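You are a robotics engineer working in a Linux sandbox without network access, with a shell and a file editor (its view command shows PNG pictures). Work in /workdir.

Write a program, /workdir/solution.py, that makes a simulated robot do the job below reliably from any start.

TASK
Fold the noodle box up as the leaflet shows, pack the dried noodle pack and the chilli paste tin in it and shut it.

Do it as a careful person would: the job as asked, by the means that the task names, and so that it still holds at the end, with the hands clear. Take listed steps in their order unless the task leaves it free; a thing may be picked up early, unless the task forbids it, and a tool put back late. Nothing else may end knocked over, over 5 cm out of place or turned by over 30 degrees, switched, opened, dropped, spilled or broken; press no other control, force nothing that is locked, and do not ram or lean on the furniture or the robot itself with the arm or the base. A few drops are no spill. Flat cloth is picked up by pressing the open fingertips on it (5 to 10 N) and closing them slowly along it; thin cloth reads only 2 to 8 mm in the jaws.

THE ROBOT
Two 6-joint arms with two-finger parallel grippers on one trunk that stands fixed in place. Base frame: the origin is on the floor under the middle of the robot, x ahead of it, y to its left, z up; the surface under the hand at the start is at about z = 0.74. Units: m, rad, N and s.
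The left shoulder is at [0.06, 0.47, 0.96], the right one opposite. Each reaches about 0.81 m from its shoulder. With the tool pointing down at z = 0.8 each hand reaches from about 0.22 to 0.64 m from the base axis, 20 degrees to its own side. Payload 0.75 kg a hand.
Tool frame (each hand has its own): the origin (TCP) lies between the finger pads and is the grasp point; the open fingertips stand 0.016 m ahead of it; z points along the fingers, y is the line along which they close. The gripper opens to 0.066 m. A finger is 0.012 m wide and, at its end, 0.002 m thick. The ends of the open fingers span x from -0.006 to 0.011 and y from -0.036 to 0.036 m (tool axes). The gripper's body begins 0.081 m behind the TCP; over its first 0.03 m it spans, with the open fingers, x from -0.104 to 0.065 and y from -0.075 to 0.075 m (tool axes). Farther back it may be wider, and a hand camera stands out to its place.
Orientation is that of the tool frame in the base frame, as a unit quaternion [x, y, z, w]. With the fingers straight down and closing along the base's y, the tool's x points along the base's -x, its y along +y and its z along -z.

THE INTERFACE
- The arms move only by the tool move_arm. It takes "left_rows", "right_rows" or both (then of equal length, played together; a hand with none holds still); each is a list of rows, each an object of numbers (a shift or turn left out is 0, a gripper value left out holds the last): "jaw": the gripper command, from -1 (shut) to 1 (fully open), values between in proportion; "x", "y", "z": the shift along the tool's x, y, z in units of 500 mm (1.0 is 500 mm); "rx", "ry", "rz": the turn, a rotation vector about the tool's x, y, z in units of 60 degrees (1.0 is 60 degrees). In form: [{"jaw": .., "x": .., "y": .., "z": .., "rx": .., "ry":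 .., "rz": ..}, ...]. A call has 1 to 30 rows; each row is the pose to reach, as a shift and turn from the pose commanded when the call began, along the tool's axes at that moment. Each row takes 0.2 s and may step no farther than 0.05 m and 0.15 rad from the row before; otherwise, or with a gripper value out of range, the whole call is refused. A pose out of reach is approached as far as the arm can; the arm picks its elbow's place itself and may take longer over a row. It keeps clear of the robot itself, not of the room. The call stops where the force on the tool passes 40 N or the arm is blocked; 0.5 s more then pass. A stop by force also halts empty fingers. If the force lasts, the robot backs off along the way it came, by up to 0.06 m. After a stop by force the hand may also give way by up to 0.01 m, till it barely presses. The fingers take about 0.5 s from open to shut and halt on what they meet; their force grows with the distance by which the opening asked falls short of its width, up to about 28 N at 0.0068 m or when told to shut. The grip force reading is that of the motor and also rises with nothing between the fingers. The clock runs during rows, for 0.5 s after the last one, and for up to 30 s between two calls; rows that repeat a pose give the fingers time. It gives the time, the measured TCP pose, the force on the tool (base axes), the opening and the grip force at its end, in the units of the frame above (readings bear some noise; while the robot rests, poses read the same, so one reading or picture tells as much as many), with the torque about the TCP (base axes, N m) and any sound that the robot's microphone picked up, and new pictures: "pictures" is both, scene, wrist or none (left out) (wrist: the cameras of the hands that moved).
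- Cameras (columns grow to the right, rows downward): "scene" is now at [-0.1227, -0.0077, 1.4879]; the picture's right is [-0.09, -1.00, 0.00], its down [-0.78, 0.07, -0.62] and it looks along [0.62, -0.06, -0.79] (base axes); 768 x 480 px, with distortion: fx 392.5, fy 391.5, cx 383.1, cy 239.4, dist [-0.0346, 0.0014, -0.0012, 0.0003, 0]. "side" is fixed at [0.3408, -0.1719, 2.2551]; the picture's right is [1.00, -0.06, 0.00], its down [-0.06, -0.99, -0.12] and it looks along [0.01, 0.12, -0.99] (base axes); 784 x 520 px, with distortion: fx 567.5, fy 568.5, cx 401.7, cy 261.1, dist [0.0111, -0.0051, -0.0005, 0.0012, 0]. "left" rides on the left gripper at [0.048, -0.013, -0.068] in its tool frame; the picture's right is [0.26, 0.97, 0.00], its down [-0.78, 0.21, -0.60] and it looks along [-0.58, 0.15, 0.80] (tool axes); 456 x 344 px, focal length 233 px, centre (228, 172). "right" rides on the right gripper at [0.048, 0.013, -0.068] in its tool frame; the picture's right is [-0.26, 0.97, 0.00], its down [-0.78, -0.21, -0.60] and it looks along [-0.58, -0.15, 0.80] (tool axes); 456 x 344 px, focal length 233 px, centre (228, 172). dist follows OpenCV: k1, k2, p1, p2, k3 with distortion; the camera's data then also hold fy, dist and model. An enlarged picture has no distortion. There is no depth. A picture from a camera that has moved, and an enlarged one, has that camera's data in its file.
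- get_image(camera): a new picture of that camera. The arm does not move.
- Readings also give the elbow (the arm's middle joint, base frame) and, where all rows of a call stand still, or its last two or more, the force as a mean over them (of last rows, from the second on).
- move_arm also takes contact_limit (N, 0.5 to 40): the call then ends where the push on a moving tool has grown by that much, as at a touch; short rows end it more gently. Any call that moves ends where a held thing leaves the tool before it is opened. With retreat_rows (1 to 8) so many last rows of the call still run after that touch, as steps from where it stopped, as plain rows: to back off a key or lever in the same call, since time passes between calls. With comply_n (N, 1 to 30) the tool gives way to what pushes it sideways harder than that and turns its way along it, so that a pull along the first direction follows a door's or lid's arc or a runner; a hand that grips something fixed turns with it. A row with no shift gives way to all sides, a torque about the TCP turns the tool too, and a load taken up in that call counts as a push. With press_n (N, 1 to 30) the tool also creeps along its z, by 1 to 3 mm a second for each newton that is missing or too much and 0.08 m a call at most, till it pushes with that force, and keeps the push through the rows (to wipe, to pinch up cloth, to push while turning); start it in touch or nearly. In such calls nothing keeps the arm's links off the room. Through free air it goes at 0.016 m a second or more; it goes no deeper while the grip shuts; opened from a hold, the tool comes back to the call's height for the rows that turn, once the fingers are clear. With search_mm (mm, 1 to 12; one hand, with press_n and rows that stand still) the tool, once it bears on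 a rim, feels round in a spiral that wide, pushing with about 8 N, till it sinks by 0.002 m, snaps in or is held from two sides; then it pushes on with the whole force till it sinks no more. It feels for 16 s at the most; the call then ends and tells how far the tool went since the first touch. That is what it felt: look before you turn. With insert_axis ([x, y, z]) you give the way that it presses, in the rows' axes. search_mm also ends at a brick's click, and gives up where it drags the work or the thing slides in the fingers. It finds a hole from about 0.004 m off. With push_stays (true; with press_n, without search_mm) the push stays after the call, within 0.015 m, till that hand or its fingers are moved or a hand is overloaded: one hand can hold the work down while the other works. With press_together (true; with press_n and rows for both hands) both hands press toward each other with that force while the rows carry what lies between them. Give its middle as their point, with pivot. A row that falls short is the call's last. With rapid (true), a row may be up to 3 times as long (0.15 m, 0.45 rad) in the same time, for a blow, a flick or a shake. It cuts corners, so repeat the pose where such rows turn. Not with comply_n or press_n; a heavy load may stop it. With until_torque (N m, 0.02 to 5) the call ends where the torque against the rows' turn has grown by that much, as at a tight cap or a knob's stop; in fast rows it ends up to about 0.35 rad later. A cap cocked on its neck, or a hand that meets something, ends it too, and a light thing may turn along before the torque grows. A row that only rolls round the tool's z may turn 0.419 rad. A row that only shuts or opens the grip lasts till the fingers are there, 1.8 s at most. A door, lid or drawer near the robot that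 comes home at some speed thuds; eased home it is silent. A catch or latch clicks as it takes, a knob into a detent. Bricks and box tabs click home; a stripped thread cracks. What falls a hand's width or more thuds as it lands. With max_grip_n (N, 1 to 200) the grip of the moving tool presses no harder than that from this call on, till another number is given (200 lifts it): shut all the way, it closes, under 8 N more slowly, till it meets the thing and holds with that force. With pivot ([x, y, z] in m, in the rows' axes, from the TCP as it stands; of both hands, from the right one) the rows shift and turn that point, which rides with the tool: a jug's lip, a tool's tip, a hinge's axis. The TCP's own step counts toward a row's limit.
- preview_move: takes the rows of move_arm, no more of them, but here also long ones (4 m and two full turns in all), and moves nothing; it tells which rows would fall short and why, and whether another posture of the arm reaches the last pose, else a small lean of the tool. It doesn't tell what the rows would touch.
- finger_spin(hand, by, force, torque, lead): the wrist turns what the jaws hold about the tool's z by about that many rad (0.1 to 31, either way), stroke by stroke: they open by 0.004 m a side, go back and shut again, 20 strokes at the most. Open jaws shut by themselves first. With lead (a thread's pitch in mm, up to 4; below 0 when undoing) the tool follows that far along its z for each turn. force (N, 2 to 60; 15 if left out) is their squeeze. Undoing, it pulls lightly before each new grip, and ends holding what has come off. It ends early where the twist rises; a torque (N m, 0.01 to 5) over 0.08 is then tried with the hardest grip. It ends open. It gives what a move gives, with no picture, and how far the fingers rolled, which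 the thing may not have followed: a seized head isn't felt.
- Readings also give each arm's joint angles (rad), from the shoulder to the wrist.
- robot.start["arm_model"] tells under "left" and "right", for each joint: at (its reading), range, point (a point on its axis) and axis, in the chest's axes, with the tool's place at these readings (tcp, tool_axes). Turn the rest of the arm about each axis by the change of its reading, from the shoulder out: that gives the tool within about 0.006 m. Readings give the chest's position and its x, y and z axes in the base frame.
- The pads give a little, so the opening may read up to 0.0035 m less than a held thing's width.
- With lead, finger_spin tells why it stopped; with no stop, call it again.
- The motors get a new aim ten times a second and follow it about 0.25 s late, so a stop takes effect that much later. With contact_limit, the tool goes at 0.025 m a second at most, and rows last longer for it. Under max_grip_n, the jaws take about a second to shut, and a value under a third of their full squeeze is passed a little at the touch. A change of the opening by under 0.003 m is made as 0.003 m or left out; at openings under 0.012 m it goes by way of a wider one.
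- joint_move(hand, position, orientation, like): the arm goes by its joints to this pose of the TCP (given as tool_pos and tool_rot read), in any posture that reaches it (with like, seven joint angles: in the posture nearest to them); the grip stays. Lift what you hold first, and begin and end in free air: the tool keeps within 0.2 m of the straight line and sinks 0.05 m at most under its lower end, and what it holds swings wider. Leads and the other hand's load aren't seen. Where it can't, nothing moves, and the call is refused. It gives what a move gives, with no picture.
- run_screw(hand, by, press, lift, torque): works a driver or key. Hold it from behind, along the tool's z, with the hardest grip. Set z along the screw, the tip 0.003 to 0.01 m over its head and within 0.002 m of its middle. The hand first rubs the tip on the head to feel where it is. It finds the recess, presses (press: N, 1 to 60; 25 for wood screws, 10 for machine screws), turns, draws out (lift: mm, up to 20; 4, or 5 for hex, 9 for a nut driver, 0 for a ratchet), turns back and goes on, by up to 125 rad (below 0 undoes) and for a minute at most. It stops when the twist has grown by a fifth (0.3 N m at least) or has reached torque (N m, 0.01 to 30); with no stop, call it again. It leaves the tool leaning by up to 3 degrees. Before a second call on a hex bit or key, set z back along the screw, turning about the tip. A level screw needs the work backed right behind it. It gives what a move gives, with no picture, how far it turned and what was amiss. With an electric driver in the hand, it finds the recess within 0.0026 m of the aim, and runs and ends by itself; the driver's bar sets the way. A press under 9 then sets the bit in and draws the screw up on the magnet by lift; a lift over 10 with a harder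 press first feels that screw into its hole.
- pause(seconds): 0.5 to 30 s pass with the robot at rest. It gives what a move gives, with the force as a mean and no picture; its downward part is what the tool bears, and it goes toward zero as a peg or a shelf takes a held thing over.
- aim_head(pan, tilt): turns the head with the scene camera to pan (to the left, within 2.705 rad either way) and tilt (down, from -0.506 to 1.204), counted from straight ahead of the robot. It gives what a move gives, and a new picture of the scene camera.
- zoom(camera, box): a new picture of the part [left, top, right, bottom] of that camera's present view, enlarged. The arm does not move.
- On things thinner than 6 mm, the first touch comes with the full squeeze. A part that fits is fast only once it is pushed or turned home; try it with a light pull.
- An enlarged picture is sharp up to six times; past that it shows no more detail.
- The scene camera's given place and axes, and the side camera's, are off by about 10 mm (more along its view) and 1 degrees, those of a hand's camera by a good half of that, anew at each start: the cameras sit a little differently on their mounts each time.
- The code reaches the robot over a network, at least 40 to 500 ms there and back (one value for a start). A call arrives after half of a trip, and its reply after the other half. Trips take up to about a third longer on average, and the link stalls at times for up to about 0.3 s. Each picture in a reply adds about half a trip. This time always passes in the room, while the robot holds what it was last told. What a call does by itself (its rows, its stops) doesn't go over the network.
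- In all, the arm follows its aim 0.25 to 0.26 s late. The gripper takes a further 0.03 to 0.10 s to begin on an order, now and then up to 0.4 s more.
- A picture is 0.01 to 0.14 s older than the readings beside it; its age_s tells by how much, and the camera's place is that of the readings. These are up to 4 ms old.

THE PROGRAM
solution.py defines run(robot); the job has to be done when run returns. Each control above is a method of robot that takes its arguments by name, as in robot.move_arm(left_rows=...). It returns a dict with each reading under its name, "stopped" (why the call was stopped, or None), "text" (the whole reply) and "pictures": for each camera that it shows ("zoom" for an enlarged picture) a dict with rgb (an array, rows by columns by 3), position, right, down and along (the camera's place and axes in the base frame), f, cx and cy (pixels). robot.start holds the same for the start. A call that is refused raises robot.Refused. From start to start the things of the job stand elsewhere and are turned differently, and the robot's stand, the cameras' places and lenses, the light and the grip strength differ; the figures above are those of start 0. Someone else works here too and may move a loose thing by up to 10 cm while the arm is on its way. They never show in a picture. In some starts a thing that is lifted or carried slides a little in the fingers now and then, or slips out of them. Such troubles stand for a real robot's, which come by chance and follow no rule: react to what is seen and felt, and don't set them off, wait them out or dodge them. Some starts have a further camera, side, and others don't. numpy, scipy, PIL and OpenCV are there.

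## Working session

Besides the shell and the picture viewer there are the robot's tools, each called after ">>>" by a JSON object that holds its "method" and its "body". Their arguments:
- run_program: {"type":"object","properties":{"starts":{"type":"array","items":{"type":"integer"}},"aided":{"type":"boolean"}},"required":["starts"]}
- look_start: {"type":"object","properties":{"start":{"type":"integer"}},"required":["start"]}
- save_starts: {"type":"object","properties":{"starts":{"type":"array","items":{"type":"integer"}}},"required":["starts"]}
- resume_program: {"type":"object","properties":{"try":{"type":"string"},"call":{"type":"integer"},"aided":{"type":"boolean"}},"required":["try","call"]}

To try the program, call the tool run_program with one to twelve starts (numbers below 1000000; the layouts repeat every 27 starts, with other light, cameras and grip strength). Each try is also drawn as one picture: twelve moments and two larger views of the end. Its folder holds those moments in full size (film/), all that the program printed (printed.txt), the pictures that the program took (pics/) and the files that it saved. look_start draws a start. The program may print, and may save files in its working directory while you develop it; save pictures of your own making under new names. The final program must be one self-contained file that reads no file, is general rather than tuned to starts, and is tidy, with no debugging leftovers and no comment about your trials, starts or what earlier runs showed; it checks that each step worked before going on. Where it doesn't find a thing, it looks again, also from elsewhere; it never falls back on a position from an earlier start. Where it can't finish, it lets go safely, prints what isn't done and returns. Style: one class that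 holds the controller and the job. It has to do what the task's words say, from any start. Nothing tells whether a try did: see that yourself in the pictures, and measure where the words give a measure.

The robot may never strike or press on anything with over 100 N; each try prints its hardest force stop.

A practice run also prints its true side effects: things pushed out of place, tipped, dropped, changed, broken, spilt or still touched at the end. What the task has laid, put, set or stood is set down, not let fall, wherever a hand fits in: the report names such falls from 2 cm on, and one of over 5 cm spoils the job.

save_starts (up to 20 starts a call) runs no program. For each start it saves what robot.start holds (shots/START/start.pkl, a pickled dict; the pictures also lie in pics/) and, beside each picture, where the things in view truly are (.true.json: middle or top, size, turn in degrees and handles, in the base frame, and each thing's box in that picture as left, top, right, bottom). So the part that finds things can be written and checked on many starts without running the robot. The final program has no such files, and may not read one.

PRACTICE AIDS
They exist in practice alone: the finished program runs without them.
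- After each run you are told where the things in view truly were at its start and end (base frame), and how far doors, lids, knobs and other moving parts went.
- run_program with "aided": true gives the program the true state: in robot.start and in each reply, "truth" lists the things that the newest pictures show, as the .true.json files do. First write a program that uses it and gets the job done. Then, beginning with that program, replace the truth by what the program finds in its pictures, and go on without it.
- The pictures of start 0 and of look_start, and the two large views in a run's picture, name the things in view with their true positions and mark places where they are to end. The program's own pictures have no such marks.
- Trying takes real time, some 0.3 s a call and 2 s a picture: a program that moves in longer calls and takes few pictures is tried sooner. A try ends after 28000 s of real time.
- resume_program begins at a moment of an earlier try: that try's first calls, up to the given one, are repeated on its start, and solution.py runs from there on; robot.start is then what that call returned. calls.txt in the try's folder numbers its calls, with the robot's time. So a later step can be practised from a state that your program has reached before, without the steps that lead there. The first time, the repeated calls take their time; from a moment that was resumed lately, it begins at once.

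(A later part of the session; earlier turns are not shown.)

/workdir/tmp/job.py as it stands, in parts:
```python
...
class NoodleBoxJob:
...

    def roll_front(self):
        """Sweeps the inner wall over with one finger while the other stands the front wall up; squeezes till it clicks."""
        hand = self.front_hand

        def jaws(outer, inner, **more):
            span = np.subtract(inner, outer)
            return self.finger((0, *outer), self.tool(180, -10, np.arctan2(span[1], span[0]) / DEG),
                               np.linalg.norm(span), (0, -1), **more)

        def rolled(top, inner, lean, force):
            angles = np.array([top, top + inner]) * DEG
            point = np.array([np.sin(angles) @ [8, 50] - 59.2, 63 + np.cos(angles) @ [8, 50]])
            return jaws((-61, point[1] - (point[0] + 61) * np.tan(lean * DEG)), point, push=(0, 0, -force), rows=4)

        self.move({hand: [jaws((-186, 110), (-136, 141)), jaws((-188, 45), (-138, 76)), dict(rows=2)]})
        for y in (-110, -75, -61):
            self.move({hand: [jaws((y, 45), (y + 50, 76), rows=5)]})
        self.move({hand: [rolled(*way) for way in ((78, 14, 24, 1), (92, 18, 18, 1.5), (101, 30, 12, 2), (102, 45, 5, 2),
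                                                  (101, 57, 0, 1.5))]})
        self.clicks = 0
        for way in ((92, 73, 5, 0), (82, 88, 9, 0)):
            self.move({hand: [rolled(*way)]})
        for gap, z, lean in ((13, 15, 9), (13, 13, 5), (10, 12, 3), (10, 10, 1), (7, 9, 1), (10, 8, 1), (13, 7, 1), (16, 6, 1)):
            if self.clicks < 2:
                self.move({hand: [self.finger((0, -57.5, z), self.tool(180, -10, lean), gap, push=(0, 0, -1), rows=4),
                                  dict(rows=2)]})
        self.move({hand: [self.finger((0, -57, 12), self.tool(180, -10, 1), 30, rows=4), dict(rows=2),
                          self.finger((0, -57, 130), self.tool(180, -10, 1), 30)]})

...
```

```bash
cd /workdir; for n in 27 36 44 48 49 52 28 43; do echo -n "$n: "; grep -E "OBS (prise_sides|fold_front)" runs/053_start$n/log.txt | grep -oE "(S[+-]|FW)=[-0-9]+" | tr '\n' ' '; echo; done; for n in 49 48; do echo; sed -n '/STAGE 2/,/STAGE 3/p' runs/053_start$n/log.txt | grep -E "prise|TXT" | head -34 | tail -22 | cut -c1-130; done
```

```text
27: S+=0 S+=13 S-=0 S-=1 S-=0 S-=0 S-=10 FW=44 FW=89 
36: S+=12 S-=0 S-=0 S-=0 S-=10 FW=44 FW=51 FW=86 
44: S+=12 S-=0 S-=0 S-=0 S-=0 S-=0 S-=0 S-=0 S-=0 S-=0 S-=0 S-=0 S-=1 S-=0 S-=0 S-=10 FW=43 FW=87 
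48: S+=12 S-=0 S-=0 S-=0 S-=0 S-=0 S-=0 S-=0 S-=0 S-=1 S-=0 S-=0 S-=0 S-=0 S-=0 S-=0 S-=0 S-=0 S-=0 S-=0 S-=0 
49: S+=13 S-=10 FW=44 FW=51 FW=86 
52: S+=12 S-=0 S-=0 S-=0 S-=0 S-=0 S-=0 S-=0 S-=0 S-=0 S-=0 S-=0 S-=0 S-=0 S-=0 S-=0 S-=0 S-=0 S-=0 S-=0 S-=0 
28: S+=12 S-=0 S-=0 S-=0 S-=0 S-=0 S-=1 S-=1 S-=0 S-=0 S-=0 S-=0 S-=0 S-=0 S-=0 S-=0 S-=0 S-=0 S-=0 S-=0 S-=0 
43: S+=12 S-=0 S-=0 S-=0 S-=0 S-=0 S-=0 S-=0 S-=0 S-=0 S-=11 FW=44 FW=86 

[127] prise:845 r 130 -13 8.2 e 0 -1 0 g65 |box 0 1 0.3  F 18 12
[128] prise:849 r 124 -17 8.2 e 17 9 -0 g66 |box 0 1 0.3  F 16 6
[129] prise:850 r 105 -26 16.1 e -1 0 -0 g66 |box 0 1 0.3  F 16 6
[130] prise:851 r 130 -15 10.2 e -1 -2 -1 g66 |box 0 1 0.6  F 16 5
[131] prise:845 r 130 -11 8.3 e -0 1 0 g65 |box 0 1 0.6  F 16 10
[132] prise:849 r 123 -15 8.6 e 17 10 0 g66 |box 0 2 0.6  F 16 8
[133] prise:850 r 122 -17 13.9 e 17 8 -2 g66 |box 0 2 0.6 S+=7 F 16 9
[134] prise:851 r 113 -17 40.3 e 16 8 -0 g66 |box 0 2 0.6 S+=33 F 17 9
[135] prise_sides:874 r 102 -165 132.2 e 1 -0 1 g66 |box 0 2 0.6 S+=13 F 17 7
[137] OBS prise_sides:876 0.0s err 0.0 0.0 0.0 S+=13(13) moved 2 
[138] prise_sides:872 r -100 -167 133.0 e 1 -1 -0 g66 |box 0 0 0.1  F 16 9
[139] prise:843 r -127 -25 114.4 e 4 1 1 g66 |box 0 0 0.1  F 17 13
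[140] prise:845 r -130 -26 14.2 e 1 -1 0 g65 |box 0 0 0.0  F 16 16
[141] prise:849 r -124 -17 14.5 e -12 -12 0 g66 |box 0 0 0.0  F 18 15
[142] prise:850 r -107 -4 17.8 e 4 1 -4 g66 |box 0 0 0.0  F 17 11
[143] prise:851 r -130 -22 19.3 e -2 2 2 g66 |box 0 0 0.0  F 17 11
[144] prise:845 r -132 -26 14.2 e -1 -1 0 g65 |box 0 0 0.0  F 16 11
[145] prise:849 r -124 -15 16.0 e -10 -11 2 g66 |box 0 0 0.0 S-=2.2 F 17 9
[146] prise:850 r -123 -15 21.1 e -10 -10 -1 g66 |box 0 0 0.0 S-=7 F 18 20
[147] prise:851 r -116 -15 45.3 e -10 -10 -1 g66 |box 0 0 0.0 S-=31 F 17 18
[148] prise_sides:874 r -101 -168 131.9 e -1 -2 -1 g66 |box 0 0 0.0 S-=10 F 18 11
[150] OBS prise_sides:876 0.0s err 0.0 0.0 0.0 S-=10(10) moved 0 

[125] prise_sides:872 l -100 -167 134.1 e 1 -1 0 g66 |box 0 0 0.0  F 10 17
[126] prise:843 l -130 -28 114.0 e 2 0 -1 g66 |box 0 0 0.0  F 16 18
[127] prise:845 l -131 -29 15.8 e 1 -1 0 g65 |box 0 0 0.0  F 15 17
[128] prise:849 l -124 -18 17.3 e -10 -12 2 g66 |box 0 0 0.0  F 4 17
[129] prise:850 l -110 -5 19.7 e 3 0 -4 g66 |box 0 0 -0.3  F 15 18
[130] prise:851 l -130 -24 21.1 e -1 2 2 g66 |box 0 0 -0.3  F 6 17
[131] prise:845 l -133 -28 15.8 e -1 -0 0 g65 |box 0 0 -0.3  F 9 16
[132] prise:849 l -125 -16 15.9 e -9 -11 0 g66 |box 1 0 -0.3  F 2 17
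[133] prise:850 l -112 -4 20.8 e 3 1 -3 g66 |box 1 0 -0.3  F 15 18
[134] prise:851 l -107 -4 45.4 e -0 1 -2 g66 |box 1 0 -0.3  F 18 18
[135] prise_sides:874 l -101 -168 133.6 e -0 -2 -0 g66 |box 1 0 -0.3  F 13 17
[137] OBS prise_sides:876 0.0s err 0.0 0.0 0.0 S-=0(0) moved 1 
[138] prise_sides:872 l -99 -166 135.2 e 1 0 1 g66 |box 0 0 0.0  F 11 19
[139] prise:843 l -129 -27 115.2 e 3 1 -0 g66 |box 0 0 0.0  F 14 18
[140] prise:845 l -133 -28 15.7 e -2 -0 0 g66 |box 0 0 0.0  F 11 17
[141] prise:849 l -125 -16 15.8 e -9 -11 0 g66 |box 0 0 0.0  F 5 18
[142] prise:850 l -112 -3 21.1 e 3 2 -3 g66 |box 0 0 0.0  F 18 18
[143] prise:851 l -133 -25 20.2 e -2 1 1 g66 |box -0 1 0.0  F 10 18
[144] prise:845 l -134 -30 15.7 e -2 -2 0 g66 |box -0 1 0.0  F 16 17
[145] prise:849 l -125 -18 16.3 e -9 -11 1 g66 |box -0 1 0.0  F 6 19
[146] prise:850 l -115 -8 19.6 e 2 -1 -4 g66 |box -0 1 0.0  F 15 18
[147] prise:851 l -107 -7 45.4 e 1 0 -2 g66 |box -0 1 0.0  F 20 18
```

```bash
cd /workdir; for n in 44 49 27; do echo == $n; sed -n '/STAGE 6/,/STAGE 7/p' runs/053_start$n/log.txt | grep -E "roll_front|TXT|OBS fold|let_up|rest" | tail -$([ $n = 49 ] && echo 42 || echo 20) | head -$([ $n = 49 ] && echo 34 || echo 20) | sed -e 's/roll_front//' -e 's/|box/|/' -e 's/(the readings.*//' | cut -c1-120; done
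```

```text
== 44
[441] :1009 l -7 -52 64.3 e -1 -2 3 g59 | 0 0 0.0 F-=92 F+=93 FW=90 F 8 20
[442] :1009 l -7 -39 64.9 e -1 -2 4 g59 | 0 0 0.0 WT=63 IW=10 F 9 19
[443] :1010 l -8 -48 18.9 e -2 -1 3 g27 | 0 0 -0.3 S-=90 S+=90 F-=90 F+=90 WT=102 IW=56 F 11 19
   TXT 444 stopped in row 4 (left hand): the held thing left the tool; the commanded pose is now the measured one
[445] :1014 l -7 -50 18.1 e -2 -1 4 g22 | -1 0 -0.3 FW=88 WT=98 IW=66 F 10 20
[446] :1014 l -7 -52 17.8 e -2 -0 3 g20 | -1 0 -0.4 FW=86 IW=70 F 8 21
[447] :1017 l -7 -54 18.1 e -1 4 2 g17 | -1 0 -0.3 WT=91 IW=79 F 15 21
[448] :1017 l -7 -55 18.1 e -1 3 4 g15 | -1 0 -0.3 WT=87 IW=86 F 12 20
   TXT 449 stopped in row 4 (left hand): the held thing left the tool; the commanded pose is now the measured one
[450] :1017 l -5 -60 9.6 e 1 -2 -3 g10 | -1 0 -0.3 S+=89 WT=80 IW=104 F 11 21
[451] :1017 l -5 -59 7.7 e 1 -2 -3 g10 | -1 0 -0.3  F 12 21
[452] :1017 l -5 -59 7.8 e 1 -1 -2 g7 | -1 0 -0.3  F 12 21
[453] :1017 l -5 -58 6.8 e 1 -0 -2 g10 | -1 0 -0.3  F 6 22
[454] :1017 l -4 -58 5.4 e 1 -0 -3 g13 | -1 0 -0.3  F 5 21
[455] :1017 l -5 -57 5.5 e 0 0 -1 g16 | -1 0 -0.3  F 3 22
[456] :1019 l -3 -57 126.5 e 2 -0 -4 g30 | -1 0 -0.3  F 6 21
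[457] rest:523 l 72 -417 260.7 e 1 0 1 g30 | -1 0 -0.3  F 7 22
[458] OBS fold_front:1036 0.0s err 0.0 0.0 0.0 FW=87(87) WT=80(80) IW=103(103) moved 1 
[459] let_up:527 r 2 40 106.0 e 1 -1 -1 g30 | 0 0 0.0 S-=89 F+=89 FW=82 WT=63 IW=73 F 7 6
[460] rest:523 r 92 421 258.4 e 1 -1 -2 g30 | 0 0 0.0 F+=88 FW=51 WT=55 IW=61 F 5 7
== 49
[250] :1007 r -5 -162 61.9 e 1 1 1 g59 | 0 0 0.0  F 19 4
[251] :1009 r -8 -86 64.2 e -2 -0 3 g59 | 0 0 0.0 FW=76 WT=55 IW=7 F 18 8
[252] :1009 r -8 -51 63.7 e -2 -1 2 g59 | 0 0 0.0 F-=92 F+=92 FW=90 WT=60 IW=9 F 18 6
[253] :1009 r -8 -38 63.2 e -2 -1 2 g59 | 0 0 0.0 WT=65 F 19 11
[254] :1010 r -7 -48 16.5 e -2 -2 0 g27 | 0 1 0.3 S-=91 S+=91 WT=102 IW=57 F 19 11
   TXT 255 stopped in row 4 (right hand): the held thing left the tool; the commanded pose is now the measured one
[256] :1014 r -8 -51 16.8 e -3 -1 2 g22 | -1 1 0.6 F-=90 F+=90 FW=88 WT=98 IW=66 F 18 9
   TXT 257 stopped in row 4 (right hand): the held thing left the tool; the commanded pose is now the measured one
[258] :1014 r -6 -54 13.9 e -1 -2 -0 g18 | -2 1 0.9 S-=89 FW=86 WT=87 IW=84 F 23 10
   TXT 259 stopped in row 4 (right hand): the held thing left the tool; the commanded pose is now the measured one
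[260] :1017 r -5 -58 12.1 e 1 -0 -4 g13 | -2 1 0.9 S+=90 WT=80 IW=102 F 22 9
[261] :1017 r -6 -59 12.0 e -1 -1 -2 g13 | -2 1 0.9  F 21 11
[262] :1017 r -7 -58 11.9 e -1 -1 -1 g10 | -2 1 0.9  F 22 12
[263] :1017 r -6 -58 9.7 e -1 -0 -1 g10 | -2 1 0.9  F 22 12
[264] :1017 r -8 -56 8.7 e -2 1 -1 g12 | -3 1 1.3 WT=78 IW=101 F 23 7
[265] :1017 r -8 -56 8.7 e -3 1 -0 g10 | -3 1 1.6 WT=80 F 23 6
[266] :1017 r -7 -55 8.1 e -2 2 0 g13 | -3 1 1.6 S-=88 IW=97 F 22 5
[267] :1017 r -8 -54 8.0 e -2 4 1 g16 | -3 1 1.6 IW=94 F 22 4
[268] :1019 r -5 -54 127.2 e 1 3 -4 g30 | -3 1 1.5 S+=88 F-=88 F+=87 FW=51 WT=55 IW=60 F 23 4
[269] rest:523 r 87 -419 258.3 e -2 -0 -2 g30 | -3 1 1.5  F 23 7
[270] OBS fold_front:1036 0.0s err 0.0 0.0 0.0 FW=51(51) WT=55(55) IW=60(60) moved 3 
[271] :1007 r -6 -163 61.3 e -0 0 -0 g59 | 0 0 0.0  F 21 3
[272] :1009 r -7 -85 62.9 e -2 1 2 g59 | 0 0 0.0  F 22 9
[273] :1009 r -8 -51 62.2 e -2 -1 1 g59 | 0 0 0.0 FW=73 F 23 9
[274] :1009 r -9 -38 61.9 e -3 -1 1 g59 | 0 0 0.0 F-=90 F+=90 FW=89 F 22 10
[275] :1010 r -8 -49 14.3 e -3 -2 -2 g26 | -1 1 0.1 F-=91 WT=79 IW=84 F 24 2
[276] :1014 r -8 -51 11.7 e -2 -2 -3 g22 | -1 1 0.4 F-=89 FW=86 WT=80 IW=87 F 23 15
[277] :1014 r -7 -53 12.0 e -1 -1 -2 g19 | -1 1 0.4 WT=82 IW=88 F 23 13
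[278] :1017 r -6 -58 12.5 e -0 0 -3 g14 | -1 1 0.4 IW=97 F 23 14
[279] :1017 r -5 -56 13.0 e 0 2 -1 g14 | -1 1 0.4 IW=94 F 22 10
   TXT 280 stopped in row 3 (right hand): the held thing left the tool; the commanded pose is now the measured one
[281] :1017 r -5 -58 11.0 e 1 -0 -2 g9 | -1 1 0.4 WT=85 IW=96 F 19 10
[282] :1017 r -4 -58 8.6 e 1 -0 -2 g9 | -1 1 0.4  F 18 11
[283] :1017 r -4 -57 8.5 e 1 0 -1 g8 | -1 1 0.4 F-=91 FW=88 F 19 11
== 27
[298] :1007 r -4 -164 61.5 e 1 -0 0 g59 | 0 0 0.0  F 19 4
[299] :1009 r -7 -87 63.7 e -2 -2 2 g59 | 0 0 0.0 FW=75 WT=58 IW=7 F 19 9
[300] :1009 r -8 -53 63.6 e -2 -2 2 g59 | 0 0 0.0 F-=91 F+=92 FW=90 WT=61 IW=8 F 20 10
[301] :1009 r -8 -39 64.4 e -3 -3 3 g59 | 0 0 0.0 WT=64 F 19 10
[302] :1010 r -9 -49 17.9 e -3 -2 2 g28 | -1 0 0.3 S-=90 S+=90 F-=90 F+=90 WT=102 IW=56 F 21 11
   TXT 303 stopped in row 4 (right hand): the held thing left the tool; the commanded pose is now the measured one
[304] :1014 r -8 -53 16.4 e -3 -3 2 g23 | -1 0 0.0 FW=86 WT=94 IW=70 F 22 10
[305] :1014 r -8 -55 15.4 e -3 -3 1 g19 | -1 0 0.0 IW=74 F 22 11
   TXT 306 stopped in row 6 (right hand): the held thing left the tool; the commanded pose is now the measured one
[307] :1017 r -5 -59 14.6 e 0 -2 -1 g13 | -1 -1 -0.3 WT=80 IW=102 F 20 11
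[308] :1017 r -5 -59 10.8 e 1 -1 -3 g13 | -1 -1 -0.3  F 21 10
[309] :1017 r -5 -60 9.5 e 0 -2 -3 g10 | -1 -1 -0.3 WT=84 IW=96 F 21 13
[310] :1017 r -6 -60 7.6 e -0 -2 -3 g10 | -1 -1 -0.3 WT=85 F 21 12
   TXT 311 heard: click, click
[311] :1017 r -6 -60 7.6 e -0 -2 -2 g8 | -1 -1 -0.3 FW=89 F 22 11
[312] :1019 r -5 -57 127.1 e 1 0 -4 g30 | -1 -1 -0.3  F 22 5
[313] rest:523 r 81 -415 259.8 e 1 2 -0 g30 | -1 -1 -0.3  F 21 6
[314] OBS fold_front:1036 0.0s err 0.0 0.0 0.0 FW=89(89) WT=86(86) IW=95(95) moved 1 
[315] let_up:527 l 2 42 103.1 e 1 0 -3 g30 | 0 0 0.0  F 4 5
[316] rest:523 l 96 423 261.3 e 1 -1 1 g30 | 0 0 0.0  F 5 4
```

```bash
cd /workdir; wc -l src/*; cat src/a_model.py
```

```text
  212 src/a_model.py
  147 src/b_view.py
  354 src/c_move.py
   19 src/d_track.py
  629 src/e_job.py
  100 src/z_dev.py
 1461 total
"""Folds a flat noodle box with two arms, packs the noodles and the tin in it and shuts it."""
import re
from contextlib import suppress
from types import SimpleNamespace

import cv2
import numpy as np
from scipy.ndimage import map_coordinates
from scipy.optimize import least_squares
from scipy.spatial.transform import Rotation

DEG = np.pi / 180
MM = 0.001
UP = np.array([0.0, 0.0, 1.0])
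TABLE_Z = 0.74
HANDS = ('left', 'right')
SIDE = {'left': 1, 'right': -1}
OPEN = 66.0                                   # mm between the open fingers
LIFT_LEAD = 19.0                              # mm that the soft arm aims beyond a flap's edge

# ---------------------------------------------------------------- the arms
TIP = np.array([0.0025, 0.0, 0.016])          # fingertips in the tool frame
WRIST_TO_TIP = TIP + [0.0, 0.0, 0.1997]
UPPER_ARM, FOREARM = np.hypot(0.06, 0.3), 0.3
STIFFNESS = np.array([46.0, 260.0, 230.0, 12.0, 60.0, 10.0])        # N m / rad
FRICTION = np.array([1.4, 13.0, 8.0, 3.5, 4.0, 3.5]) * 1e-3         # rad of dead band
SAG = np.array([0.0, 0.040, 0.020, 0.06, 0.035, 0.0])               # rad per metre of lever
HAND_BODY = MM * np.array([(x, y, -92) for x in (-24, 24) for y in (-76, 76)] +
                          [(-104, -26, -110), (-104, 26, -110), (65, -25, -88), (65, 25, -88)])
STAND = (0.195, 0.845)                        # the robot's stand lies behind this x and below this z
# how far off the joints' zeros, the hand camera's mount and the shoulder's seat may be (rad, m)
ARM_SPREAD = np.r_[0.015, 0.012, 0.012, 0.04, 0.03, 0.03, [0.005] * 3, [0.009] * 3, 0.004, 0.004, 0.002, 0.007, 0.007, 0.001]
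HEAD_SPREAD = np.r_[[0.01] * 3, [0.02] * 3]


def rot(axis, angle):
    """Rotation matrix about a unit axis."""
    x, y, z = axis
    k = np.array([[0, -z, y], [z, 0, -x], [-y, x, 0]], float)
    return np.eye(3) + np.sin(angle) * k + (1 - np.cos(angle)) * k @ k


def rot_x(angle):
    return rot((1, 0, 0), angle)


def rot_y(angle):
    return rot((0, 1, 0), angle)


def rot_z(angle):
    return rot((0, 0, 1), angle)


def from_vector(vector):
    angle = np.linalg.norm(vector)
    return rot(np.asarray(vector) / angle, angle) if angle > 1e-12 else np.eye(3)


def to_vector(matrix):
    return Rotation.from_matrix(matrix).as_rotvec()


def unit(vector):
    vector = np.asarray(vector, float)
    return vector / np.linalg.norm(vector, axis=-1, keepdims=True)


def shifted(origin, axes, error):
    """A pose moved by the first three numbers of error and turned by the last three."""
    return origin + error[:3], from_vector(error[3:]) @ axes


def wrap(angle):
    return (angle + np.pi) % (2 * np.pi) - np.pi


def attitude(heading, tilt, spin):
    """Tool pointing down, leant by tilt so that it points toward heading; its -x faces spin (degrees)."""
    across = (np.sin(heading * DEG), -np.cos(heading * DEG), 0)
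    return rot(across, tilt * DEG) @ rot_z(spin * DEG) @ np.diag([-1.0, 1.0, -1.0])


def shoulder(hand):
    return np.array([0.06, 0.47 * SIDE[hand], 0.96])


def forward(hand, q):
    """Fingertip position, tool axes and position Jacobian at these joint angles."""
    m = -SIDE[hand]
    waist = rot_z(m * q[0])
    upper = waist @ rot_y(q[1])
    elbow = shoulder(hand) + upper @ [0.06, 0, 0.3]
    fore = upper @ rot_y(q[2] - np.pi / 2)
    wrist = elbow + fore[:, 0] * FOREARM
    rolled = fore @ rot_x(m * q[3])
    bent = rolled @ rot_y(q[4])
    axes = bent @ rot_x(m * q[5]) @ rot_y(np.pi / 2)
    tip = wrist + axes @ WRIST_TO_TIP
    joints = np.array([m * UP, waist[:, 1], waist[:, 1], m * fore[:, 0], rolled[:, 1], m * bent[:, 0]])
    points = np.array([shoulder(hand), shoulder(hand), elbow, wrist, wrist, wrist])
    return tip, axes, np.cross(joints, tip - points).T


def inverse(hand, tip, axes):
    """Joint angles (elbow up, wrist bent down) for a fingertip pose, and the stretch of the arm."""
    m = -SIDE[hand]
    d = tip - axes @ WRIST_TO_TIP - shoulder(hand)
    out, stretch = np.hypot(d[0], d[1]), np.linalg.norm(d)
    heading = np.arctan2(d[1], d[0])
    cosine = (UPPER_ARM ** 2 + stretch ** 2 - FOREARM ** 2) / (2 * UPPER_ARM * stretch)
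    rise = np.arctan2(d[2], out) + np.arccos(np.clip(cosine, -1, 1))
    lean = np.arctan2(0.3, 0.06) - rise
    pitch = -np.arctan2(d[2] - UPPER_ARM * np.sin(rise), out - UPPER_ARM * np.cos(rise))
    w = (rot_z(heading) @ rot_y(pitch)).T @ axes @ rot_y(-np.pi / 2)
    return np.array([m * heading, lean, pitch - lean + np.pi / 2, m * np.arctan2(w[1, 0], -w[2, 0]),
                     np.arccos(np.clip(w[0, 0], -1, 1)), m * np.arctan2(w[0, 1], w[0, 2])]), stretch


def true_pose(hand, q, error):
    """Where the fingertips of an arm with these errors are when its joints read q."""
    tip, axes, _ = forward(hand, q + error[:6])
    seat, lean = shifted(shoulder(hand), np.eye(3), error[12:])
    return seat + lean @ (tip - shoulder(hand)), lean @ axes


def joints_for(hand, tip, axes, error):
    """What the joints of an arm with these errors read when its fingertips are at this pose."""
    seat, lean = shifted(shoulder(hand), np.eye(3), error[12:])
    return inverse(hand, shoulder(hand) + (tip - seat) @ lean, lean.T @ axes)[0] - error[:6]


# ---------------------------------------------------------------- the blank (mm; x across, y toward the lid)
def mirrored(half):
    return half + [(-x, y) for x, y in half[::-1]]


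def flipped(outline):
    return [(-x, y) for x, y in outline[::-1]]


SIDE_WALL = [(91, -58.8), (153, -58.8), (153, 58.8), (91, 58.8)]
FRONT_EAR = [(93.5, -114), (141.5, -114), (151.5, -94.5), (151.5, -58.8), (93.5, -58.8)]
BACK_EAR = [(97.5, 58.8), (151, 58.8), (147, 94.5), (120.5, 94.5)]
# name: parent, a point of the crease, the crease's axis, outline (anticlockwise)
PANELS = {
    'floor': (None, None, None, mirrored([(91, -61.2), (91, 61.2)])),
    'side+': ('floor', (91, 0), (0, -1, 0), SIDE_WALL),
    'side-': ('floor', (-91, 0), (0, 1, 0), flipped(SIDE_WALL)),
    'front ear+': ('side+', (0, -58.8), (-1, 0, 0), FRONT_EAR),
    'front ear-': ('side-', (0, -58.8), (-1, 0, 0), flipped(FRONT_EAR)),
    'back ear+': ('side+', (0, 58.8), (1, 0, 0), BACK_EAR),
    'back ear-': ('side-', (0, 58.8), (1, 0, 0), flipped(BACK_EAR)),
    'front': ('floor', (0, -61.2), (-1, 0, 0), mirrored([(91, -123.3), (91, -61.2)])),
    'top': ('front', (0, -123.3), (-1, 0, 0), mirrored([(89, -131.2), (89, -123.3)])),
    'inner': ('top', (0, -131.2), (-1, 0, 0), mirrored([(85.5, -191.7), (89, -131.2)])),
    'back': ('floor', (0, 61.2), (1, 0, 0), mirrored([(91, 61.2), (91, 125.4)])),
    'lid': ('back', (0, 125.4), (1, 0, 0), mirrored([(91, 125.4), (91, 242.5)])),
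    'tongue': ('lid', (0, 242.5), (1, 0, 0), mirrored([(22, 242.5), (22, 256.5), (14, 268.3)])),
}
OUTLINE = mirrored([(33, -191.7), (34, -194), (66, -194), (67, -191.7), (85.5, -191.7), (89, -131.2), (89, -123.3),
                    (91, -123.3), (91, -114), (141.5, -114), (151.5, -94.5), (151.5, -58.8), (153, -58.8), (153, 58.8),
                    (151, 58.8), (147, 94.5), (120.5, 94.5), (97.5, 58.8), (91, 58.8), (91, 242.5), (22, 242.5),
                    (22, 256.5), (14, 268.3)])
SLOTS = [[(x0, y0), (x0, y1), (x1, y1), (x1, y0)]
         for x0, x1, y0, y1 in ((32, 69, -55.7, -51.7), (-69, -32, -55.7, -51.7), (-25, 25, -130, -124.7))]
CARD = 2 * MM
RIM = 65.0                                    # height of the folded walls
SIDES_ASIDE, PACKING_ASIDE = 80, 25           # how far toward the front hand the box lies for these steps


def panel(kind, side):
    return kind + ('+' if side > 0 else '-')


def edge_samples(outlines, spacing=5):
    """Points (m) along the edges of outlines, and the normals that point away from the card."""
    points, normals = [], []
    for outline in outlines:
        corners = np.array(outline, float)
        for a, b in zip(corners, np.roll(corners, -1, axis=0)):
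            length = np.linalg.norm(b - a)
            if length > 10:
                along = (b - a) / length
                for s in np.linspace(3, length - 3, max(2, int(length / spacing))):
                    points.append([*(a + along * s) * MM, 0])
                    normals.append([along[1], -along[0], 0])
    return np.array(points), np.array(normals)


FLAT_POINTS, FLAT_NORMALS = edge_samples([OUTLINE] + SLOTS)


def panel_frames(folds):
    """The turn and shift (mm, box frame) of each panel when its creases stand at these angles (degrees)."""
    frames = {'floor': (np.eye(3), np.zeros(3))}
    for name, (parent, crease, axis, _) in PANELS.items():
        if parent:
            turn, hinge = rot(axis, folds[name] * DEG), np.array([*crease, 1.0])
            frames[name] = frames[parent][0] @ turn, frames[parent][0] @ (hinge - turn @ hinge) + frames[parent][1]
    return frames


# ---------------------------------------------------------------- the goods (mm)
# colour: the channel that stands out, the one it beats and by how much; patch: that coloured part, and its depth;
# turns: the headings that it may be gripped by; place and headings: how it lies in the box;
# entry: how far behind and above its place it comes down, clear of the walls, before it is slid up to one
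PACK = SimpleNamespace(name='dried noodle pack', size=(145, 46, 19), colour=(1, 0, 0.10), patch=(84, 46, 19),
                       turns=(0, 180), place=(0, 33.5), headings=(0, 180), entry=(-8, 8))
TIN = SimpleNamespace(name='chilli paste tin', size=(54, 54, 17), colour=(0, 1, 0.24), patch=(54, 54, 5),
                      turns=range(0, 360, 15), place=(24, -28), headings=(90, 270), entry=(14, 32))
GRIP_HEIGHT = 6.0
```

```bash
cd /workdir; cat src/b_view.py
```

```text
# ---------------------------------------------------------------- pictures
EDGE_BIAS = 0.33                              # pixels by which the card's colour ends short of its edge


def make_view(picture):
    """A picture with its lens and its camera's place."""
    u, _, v = np.linalg.svd(np.array([picture['right'], picture['down'], picture['along']], float).T)
    return SimpleNamespace(image=cv2.GaussianBlur(picture['rgb'].astype(np.float32), (0, 0), 0.8), hand=None,
                           origin=np.array(picture['position'], float), axes=u @ v, dist=picture.get('dist'),
                           focal=np.array([picture['f'], picture.get('fy', picture['f'])]),
                           centre=np.array([picture['cx'], picture['cy']]) - 0.5)


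def project(view, points, place=None):
    """The pixels of points, seen from the view's own place or from another (origin, axes)."""
    origin, axes = place or (view.origin, view.axes)
    d = (points - origin) @ axes
    xy = d[..., :2] / np.maximum(d[..., 2:], 1e-3)
    if view.dist is not None:
        k1, k2, p1, p2, k3 = view.dist
        x, y = xy[..., 0], xy[..., 1]
        r2 = np.minimum(x * x + y * y, 3.0)
        gain = 1 + r2 * (k1 + r2 * (k2 + r2 * k3))
        xy = np.stack([x * gain + 2 * p1 * x * y + p2 * (r2 + 2 * x * x),
                       y * gain + p1 * (r2 + 2 * y * y) + 2 * p2 * x * y], -1)
    return xy * view.focal + view.centre


def sample(image, pixels, outside=0.0, order=1):
    return map_coordinates(image, [pixels[..., 1], pixels[..., 0]], order=order, cval=outside)


def warmth_of(colours):
    """How much redder than blue the colours are: high on card, low on the table."""
    return (colours[..., 0] - colours[..., 2]) / (colours.sum(-1) + 20)


def hidden_in(view):
    """Where the robot's own dark parts are."""
    value = view.image.max(-1)
    dark = (value < 0.5 * np.percentile(value, 85)) & (warmth_of(view.image) < 0.14)
    return cv2.dilate(cv2.morphologyEx(dark.astype(np.uint8), cv2.MORPH_OPEN, np.ones((3, 3))), np.ones((7, 7)))


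def plan_of(view, z, step, area=(0.1, 0.85, -0.75, 0.75)):
    """The picture laid onto a level plane: the colour and the place of each cell."""
    x, y = np.meshgrid(np.arange(area[0], area[1], step), np.arange(area[2], area[3], step), indexing='ij')
    places = np.stack([x, y, np.full_like(x, z)], -1)
    pixels = project(view, places).astype(np.float32)
    return cv2.remap(view.image, pixels[..., 0], pixels[..., 1], cv2.INTER_LINEAR), places


def table_colour(view):
    """The colour of the bare table: the median of the less warm half of what is lit in the middle of it."""
    colours = plan_of(view, TABLE_Z, 0.01, (0.3, 0.6, -0.55, 0.55))[0].reshape(-1, 3)
    colours = colours[colours.max(1) > 0.6 * np.percentile(colours.max(1), 80)]
    return np.median(colours[warmth_of(colours) <= np.median(warmth_of(colours))], axis=0)


def search_blank(view):
    """The place and turn at which the flat blank's shape best matches the card-coloured area, and the match."""
    step = 0.005
    colours, places = plan_of(view, TABLE_Z, step)
    value, table = colours.max(-1), table_colour(view)
    evidence = np.clip((warmth_of(colours) - warmth_of(table) - 0.07) / 0.04, -1, 1) * (value > 0.5 * table.max())
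    best = (None, -1.0)
    for yaw in np.arange(0, 360, 4) * DEG:
        shape = np.zeros((131, 131), np.uint8)
        corners = np.array(OUTLINE) * MM @ rot_z(yaw)[:2, :2].T / step + 65
        cv2.fillPoly(shape, [np.round(corners[:, ::-1] * 16).astype(np.int32)], 1, shift=4)
        kernel = 2.0 * shape - cv2.dilate(shape, np.ones((11, 11)))
        match = cv2.filter2D(evidence.astype(np.float32), -1, kernel / np.abs(kernel).sum(),
                             borderType=cv2.BORDER_CONSTANT)
        cell = np.unravel_index(match.argmax(), match.shape)
        if match[cell] > best[1]:
            best = (np.array([*places[cell][:2], yaw]), match[cell])
    return best


def turn_onto_flat(view, place, white):
    """The camera's place, turned so that the flat blank covers the card colour in its picture best."""
    evidence = np.clip((warmth_of(view.image) - warmth_of(white) - 0.07) / 0.04, -1, 1) * (1 - hidden_in(view))
    points, normals = edge_samples([OUTLINE], 12)
    offsets = np.array([-12, -4, 4, 12]) * MM
    points = points + offsets[:, None, None] * normals
    turn = np.zeros(3)
    for step in (2.5 * DEG, 0.8 * DEG):
        turns = turn + step * np.mgrid[-3:4, -3:4, -3:4].reshape(3, -1).T
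        scores = [-np.sign(offsets) @ sample(evidence, project(view, points, (place[0], from_vector(t) @ place[1]))).sum(1)
                  for t in turns]
        turn = turns[np.argmax(scores)]
    return place[0], from_vector(turn) @ place[1]


def sight_flat(view, place, reach):
    """Measures a camera's place over the flat blank (in its frame) from edges that lie within reach pixels.

    Returns the place and a matrix that weighs deviations from it, or None."""
    facing = ((place[0] - FLAT_POINTS) * FLAT_NORMALS).sum(1) > 0
    points, along = FLAT_POINTS + np.outer(~facing, UP) * CARD, np.cross(UP, FLAT_NORMALS)
    warmth, hidden, error = warmth_of(view.image), hidden_in(view), np.zeros(6)
    for radius in np.maximum(reach * np.array([1, 0.7, 0.45, 0.25, 0.0]), 3):
        pixels = project(view, points, shifted(*place, error))
        tangent = project(view, points + along * MM, shifted(*place, error)) - pixels
        normal = unit(np.stack([-tangent[:, 1], tangent[:, 0]], 1) + 1e-9)
        shifts = np.arange(-radius, radius + 0.1, 0.25)
        line = pixels[:, None] + shifts[:, None] * normal[:, None]
        fall = sample(warmth, line - 0.7 * normal[:, None]) - sample(warmth, line + 0.7 * normal[:, None])
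        fall[sample(hidden, line, 1, 0) > 0] = 0
        good = fall.max(1) > 0.015
        if good.sum() < 60:
            return None
        found = (pixels + (shifts[fall.argmax(1)] + EDGE_BIAS)[:, None] * normal)[good]

        def misses(e):
            return ((project(view, points[good], shifted(*place, e)) - found) * normal[good]).sum(1)

        fit = least_squares(lambda e: np.r_[misses(e), e[:3] / 0.005, e[3:] / 0.05], error, loss='cauchy',
                            f_scale=max(radius / 5, 0.7), max_nfev=15)
        error = fit.x
    if np.mean(np.abs(misses(error)) < 1.5) < 0.75:
        return None
    doubt = 0.3 * np.linalg.inv(fit.jac.T @ fit.jac) + np.diag(np.repeat([0.0004, 0.0012], 3) ** 2)
    return shifted(*place, error), np.linalg.inv(np.linalg.cholesky(doubt))


def spot_item(view, item, z, area, white):
    """Finds the item's coloured patch on a level plane; returns its (x, y, turn) and its sides in mm, or None."""
    step = max(MM, (area[1] - area[0]) / 300)
    colours, places = plan_of(view, z, step, area)
    colours = colours * white.mean() / white
    strong, weak, margin = item.colour
    lead = (colours[..., strong] - colours[..., weak]) / (colours.sum(-1) + 20)
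    mask = ((lead > margin) & (colours[..., strong] > 0.9 * colours[..., 2])).astype(np.uint8)
    mask = cv2.morphologyEx(mask, cv2.MORPH_CLOSE, np.ones((3, 3)))
    found = []
    for contour in cv2.findContours(mask, cv2.RETR_EXTERNAL, cv2.CHAIN_APPROX_NONE)[0]:
        points = places[contour[:, 0, 1], contour[:, 0, 0], :2] / MM
        middle, sides, turn = cv2.minAreaRect(points.astype(np.float32))
        turn, sides = turn + 90 * (sides[1] > sides[0]), np.sort(sides)[::-1] + step / MM
        ratio = sides / item.patch[:2]
        filled = cv2.contourArea(contour) * (step / MM) ** 2 / sides.prod()
        if ratio.min() > 0.35 and ratio.max() < 1.6 and filled > 0.45:
            found.append((np.abs(np.log(ratio)).sum(), np.array([middle[0] * MM, middle[1] * MM, turn * DEG]), sides))
    return min(found, key=lambda f: f[0])[1:] if found else None
```

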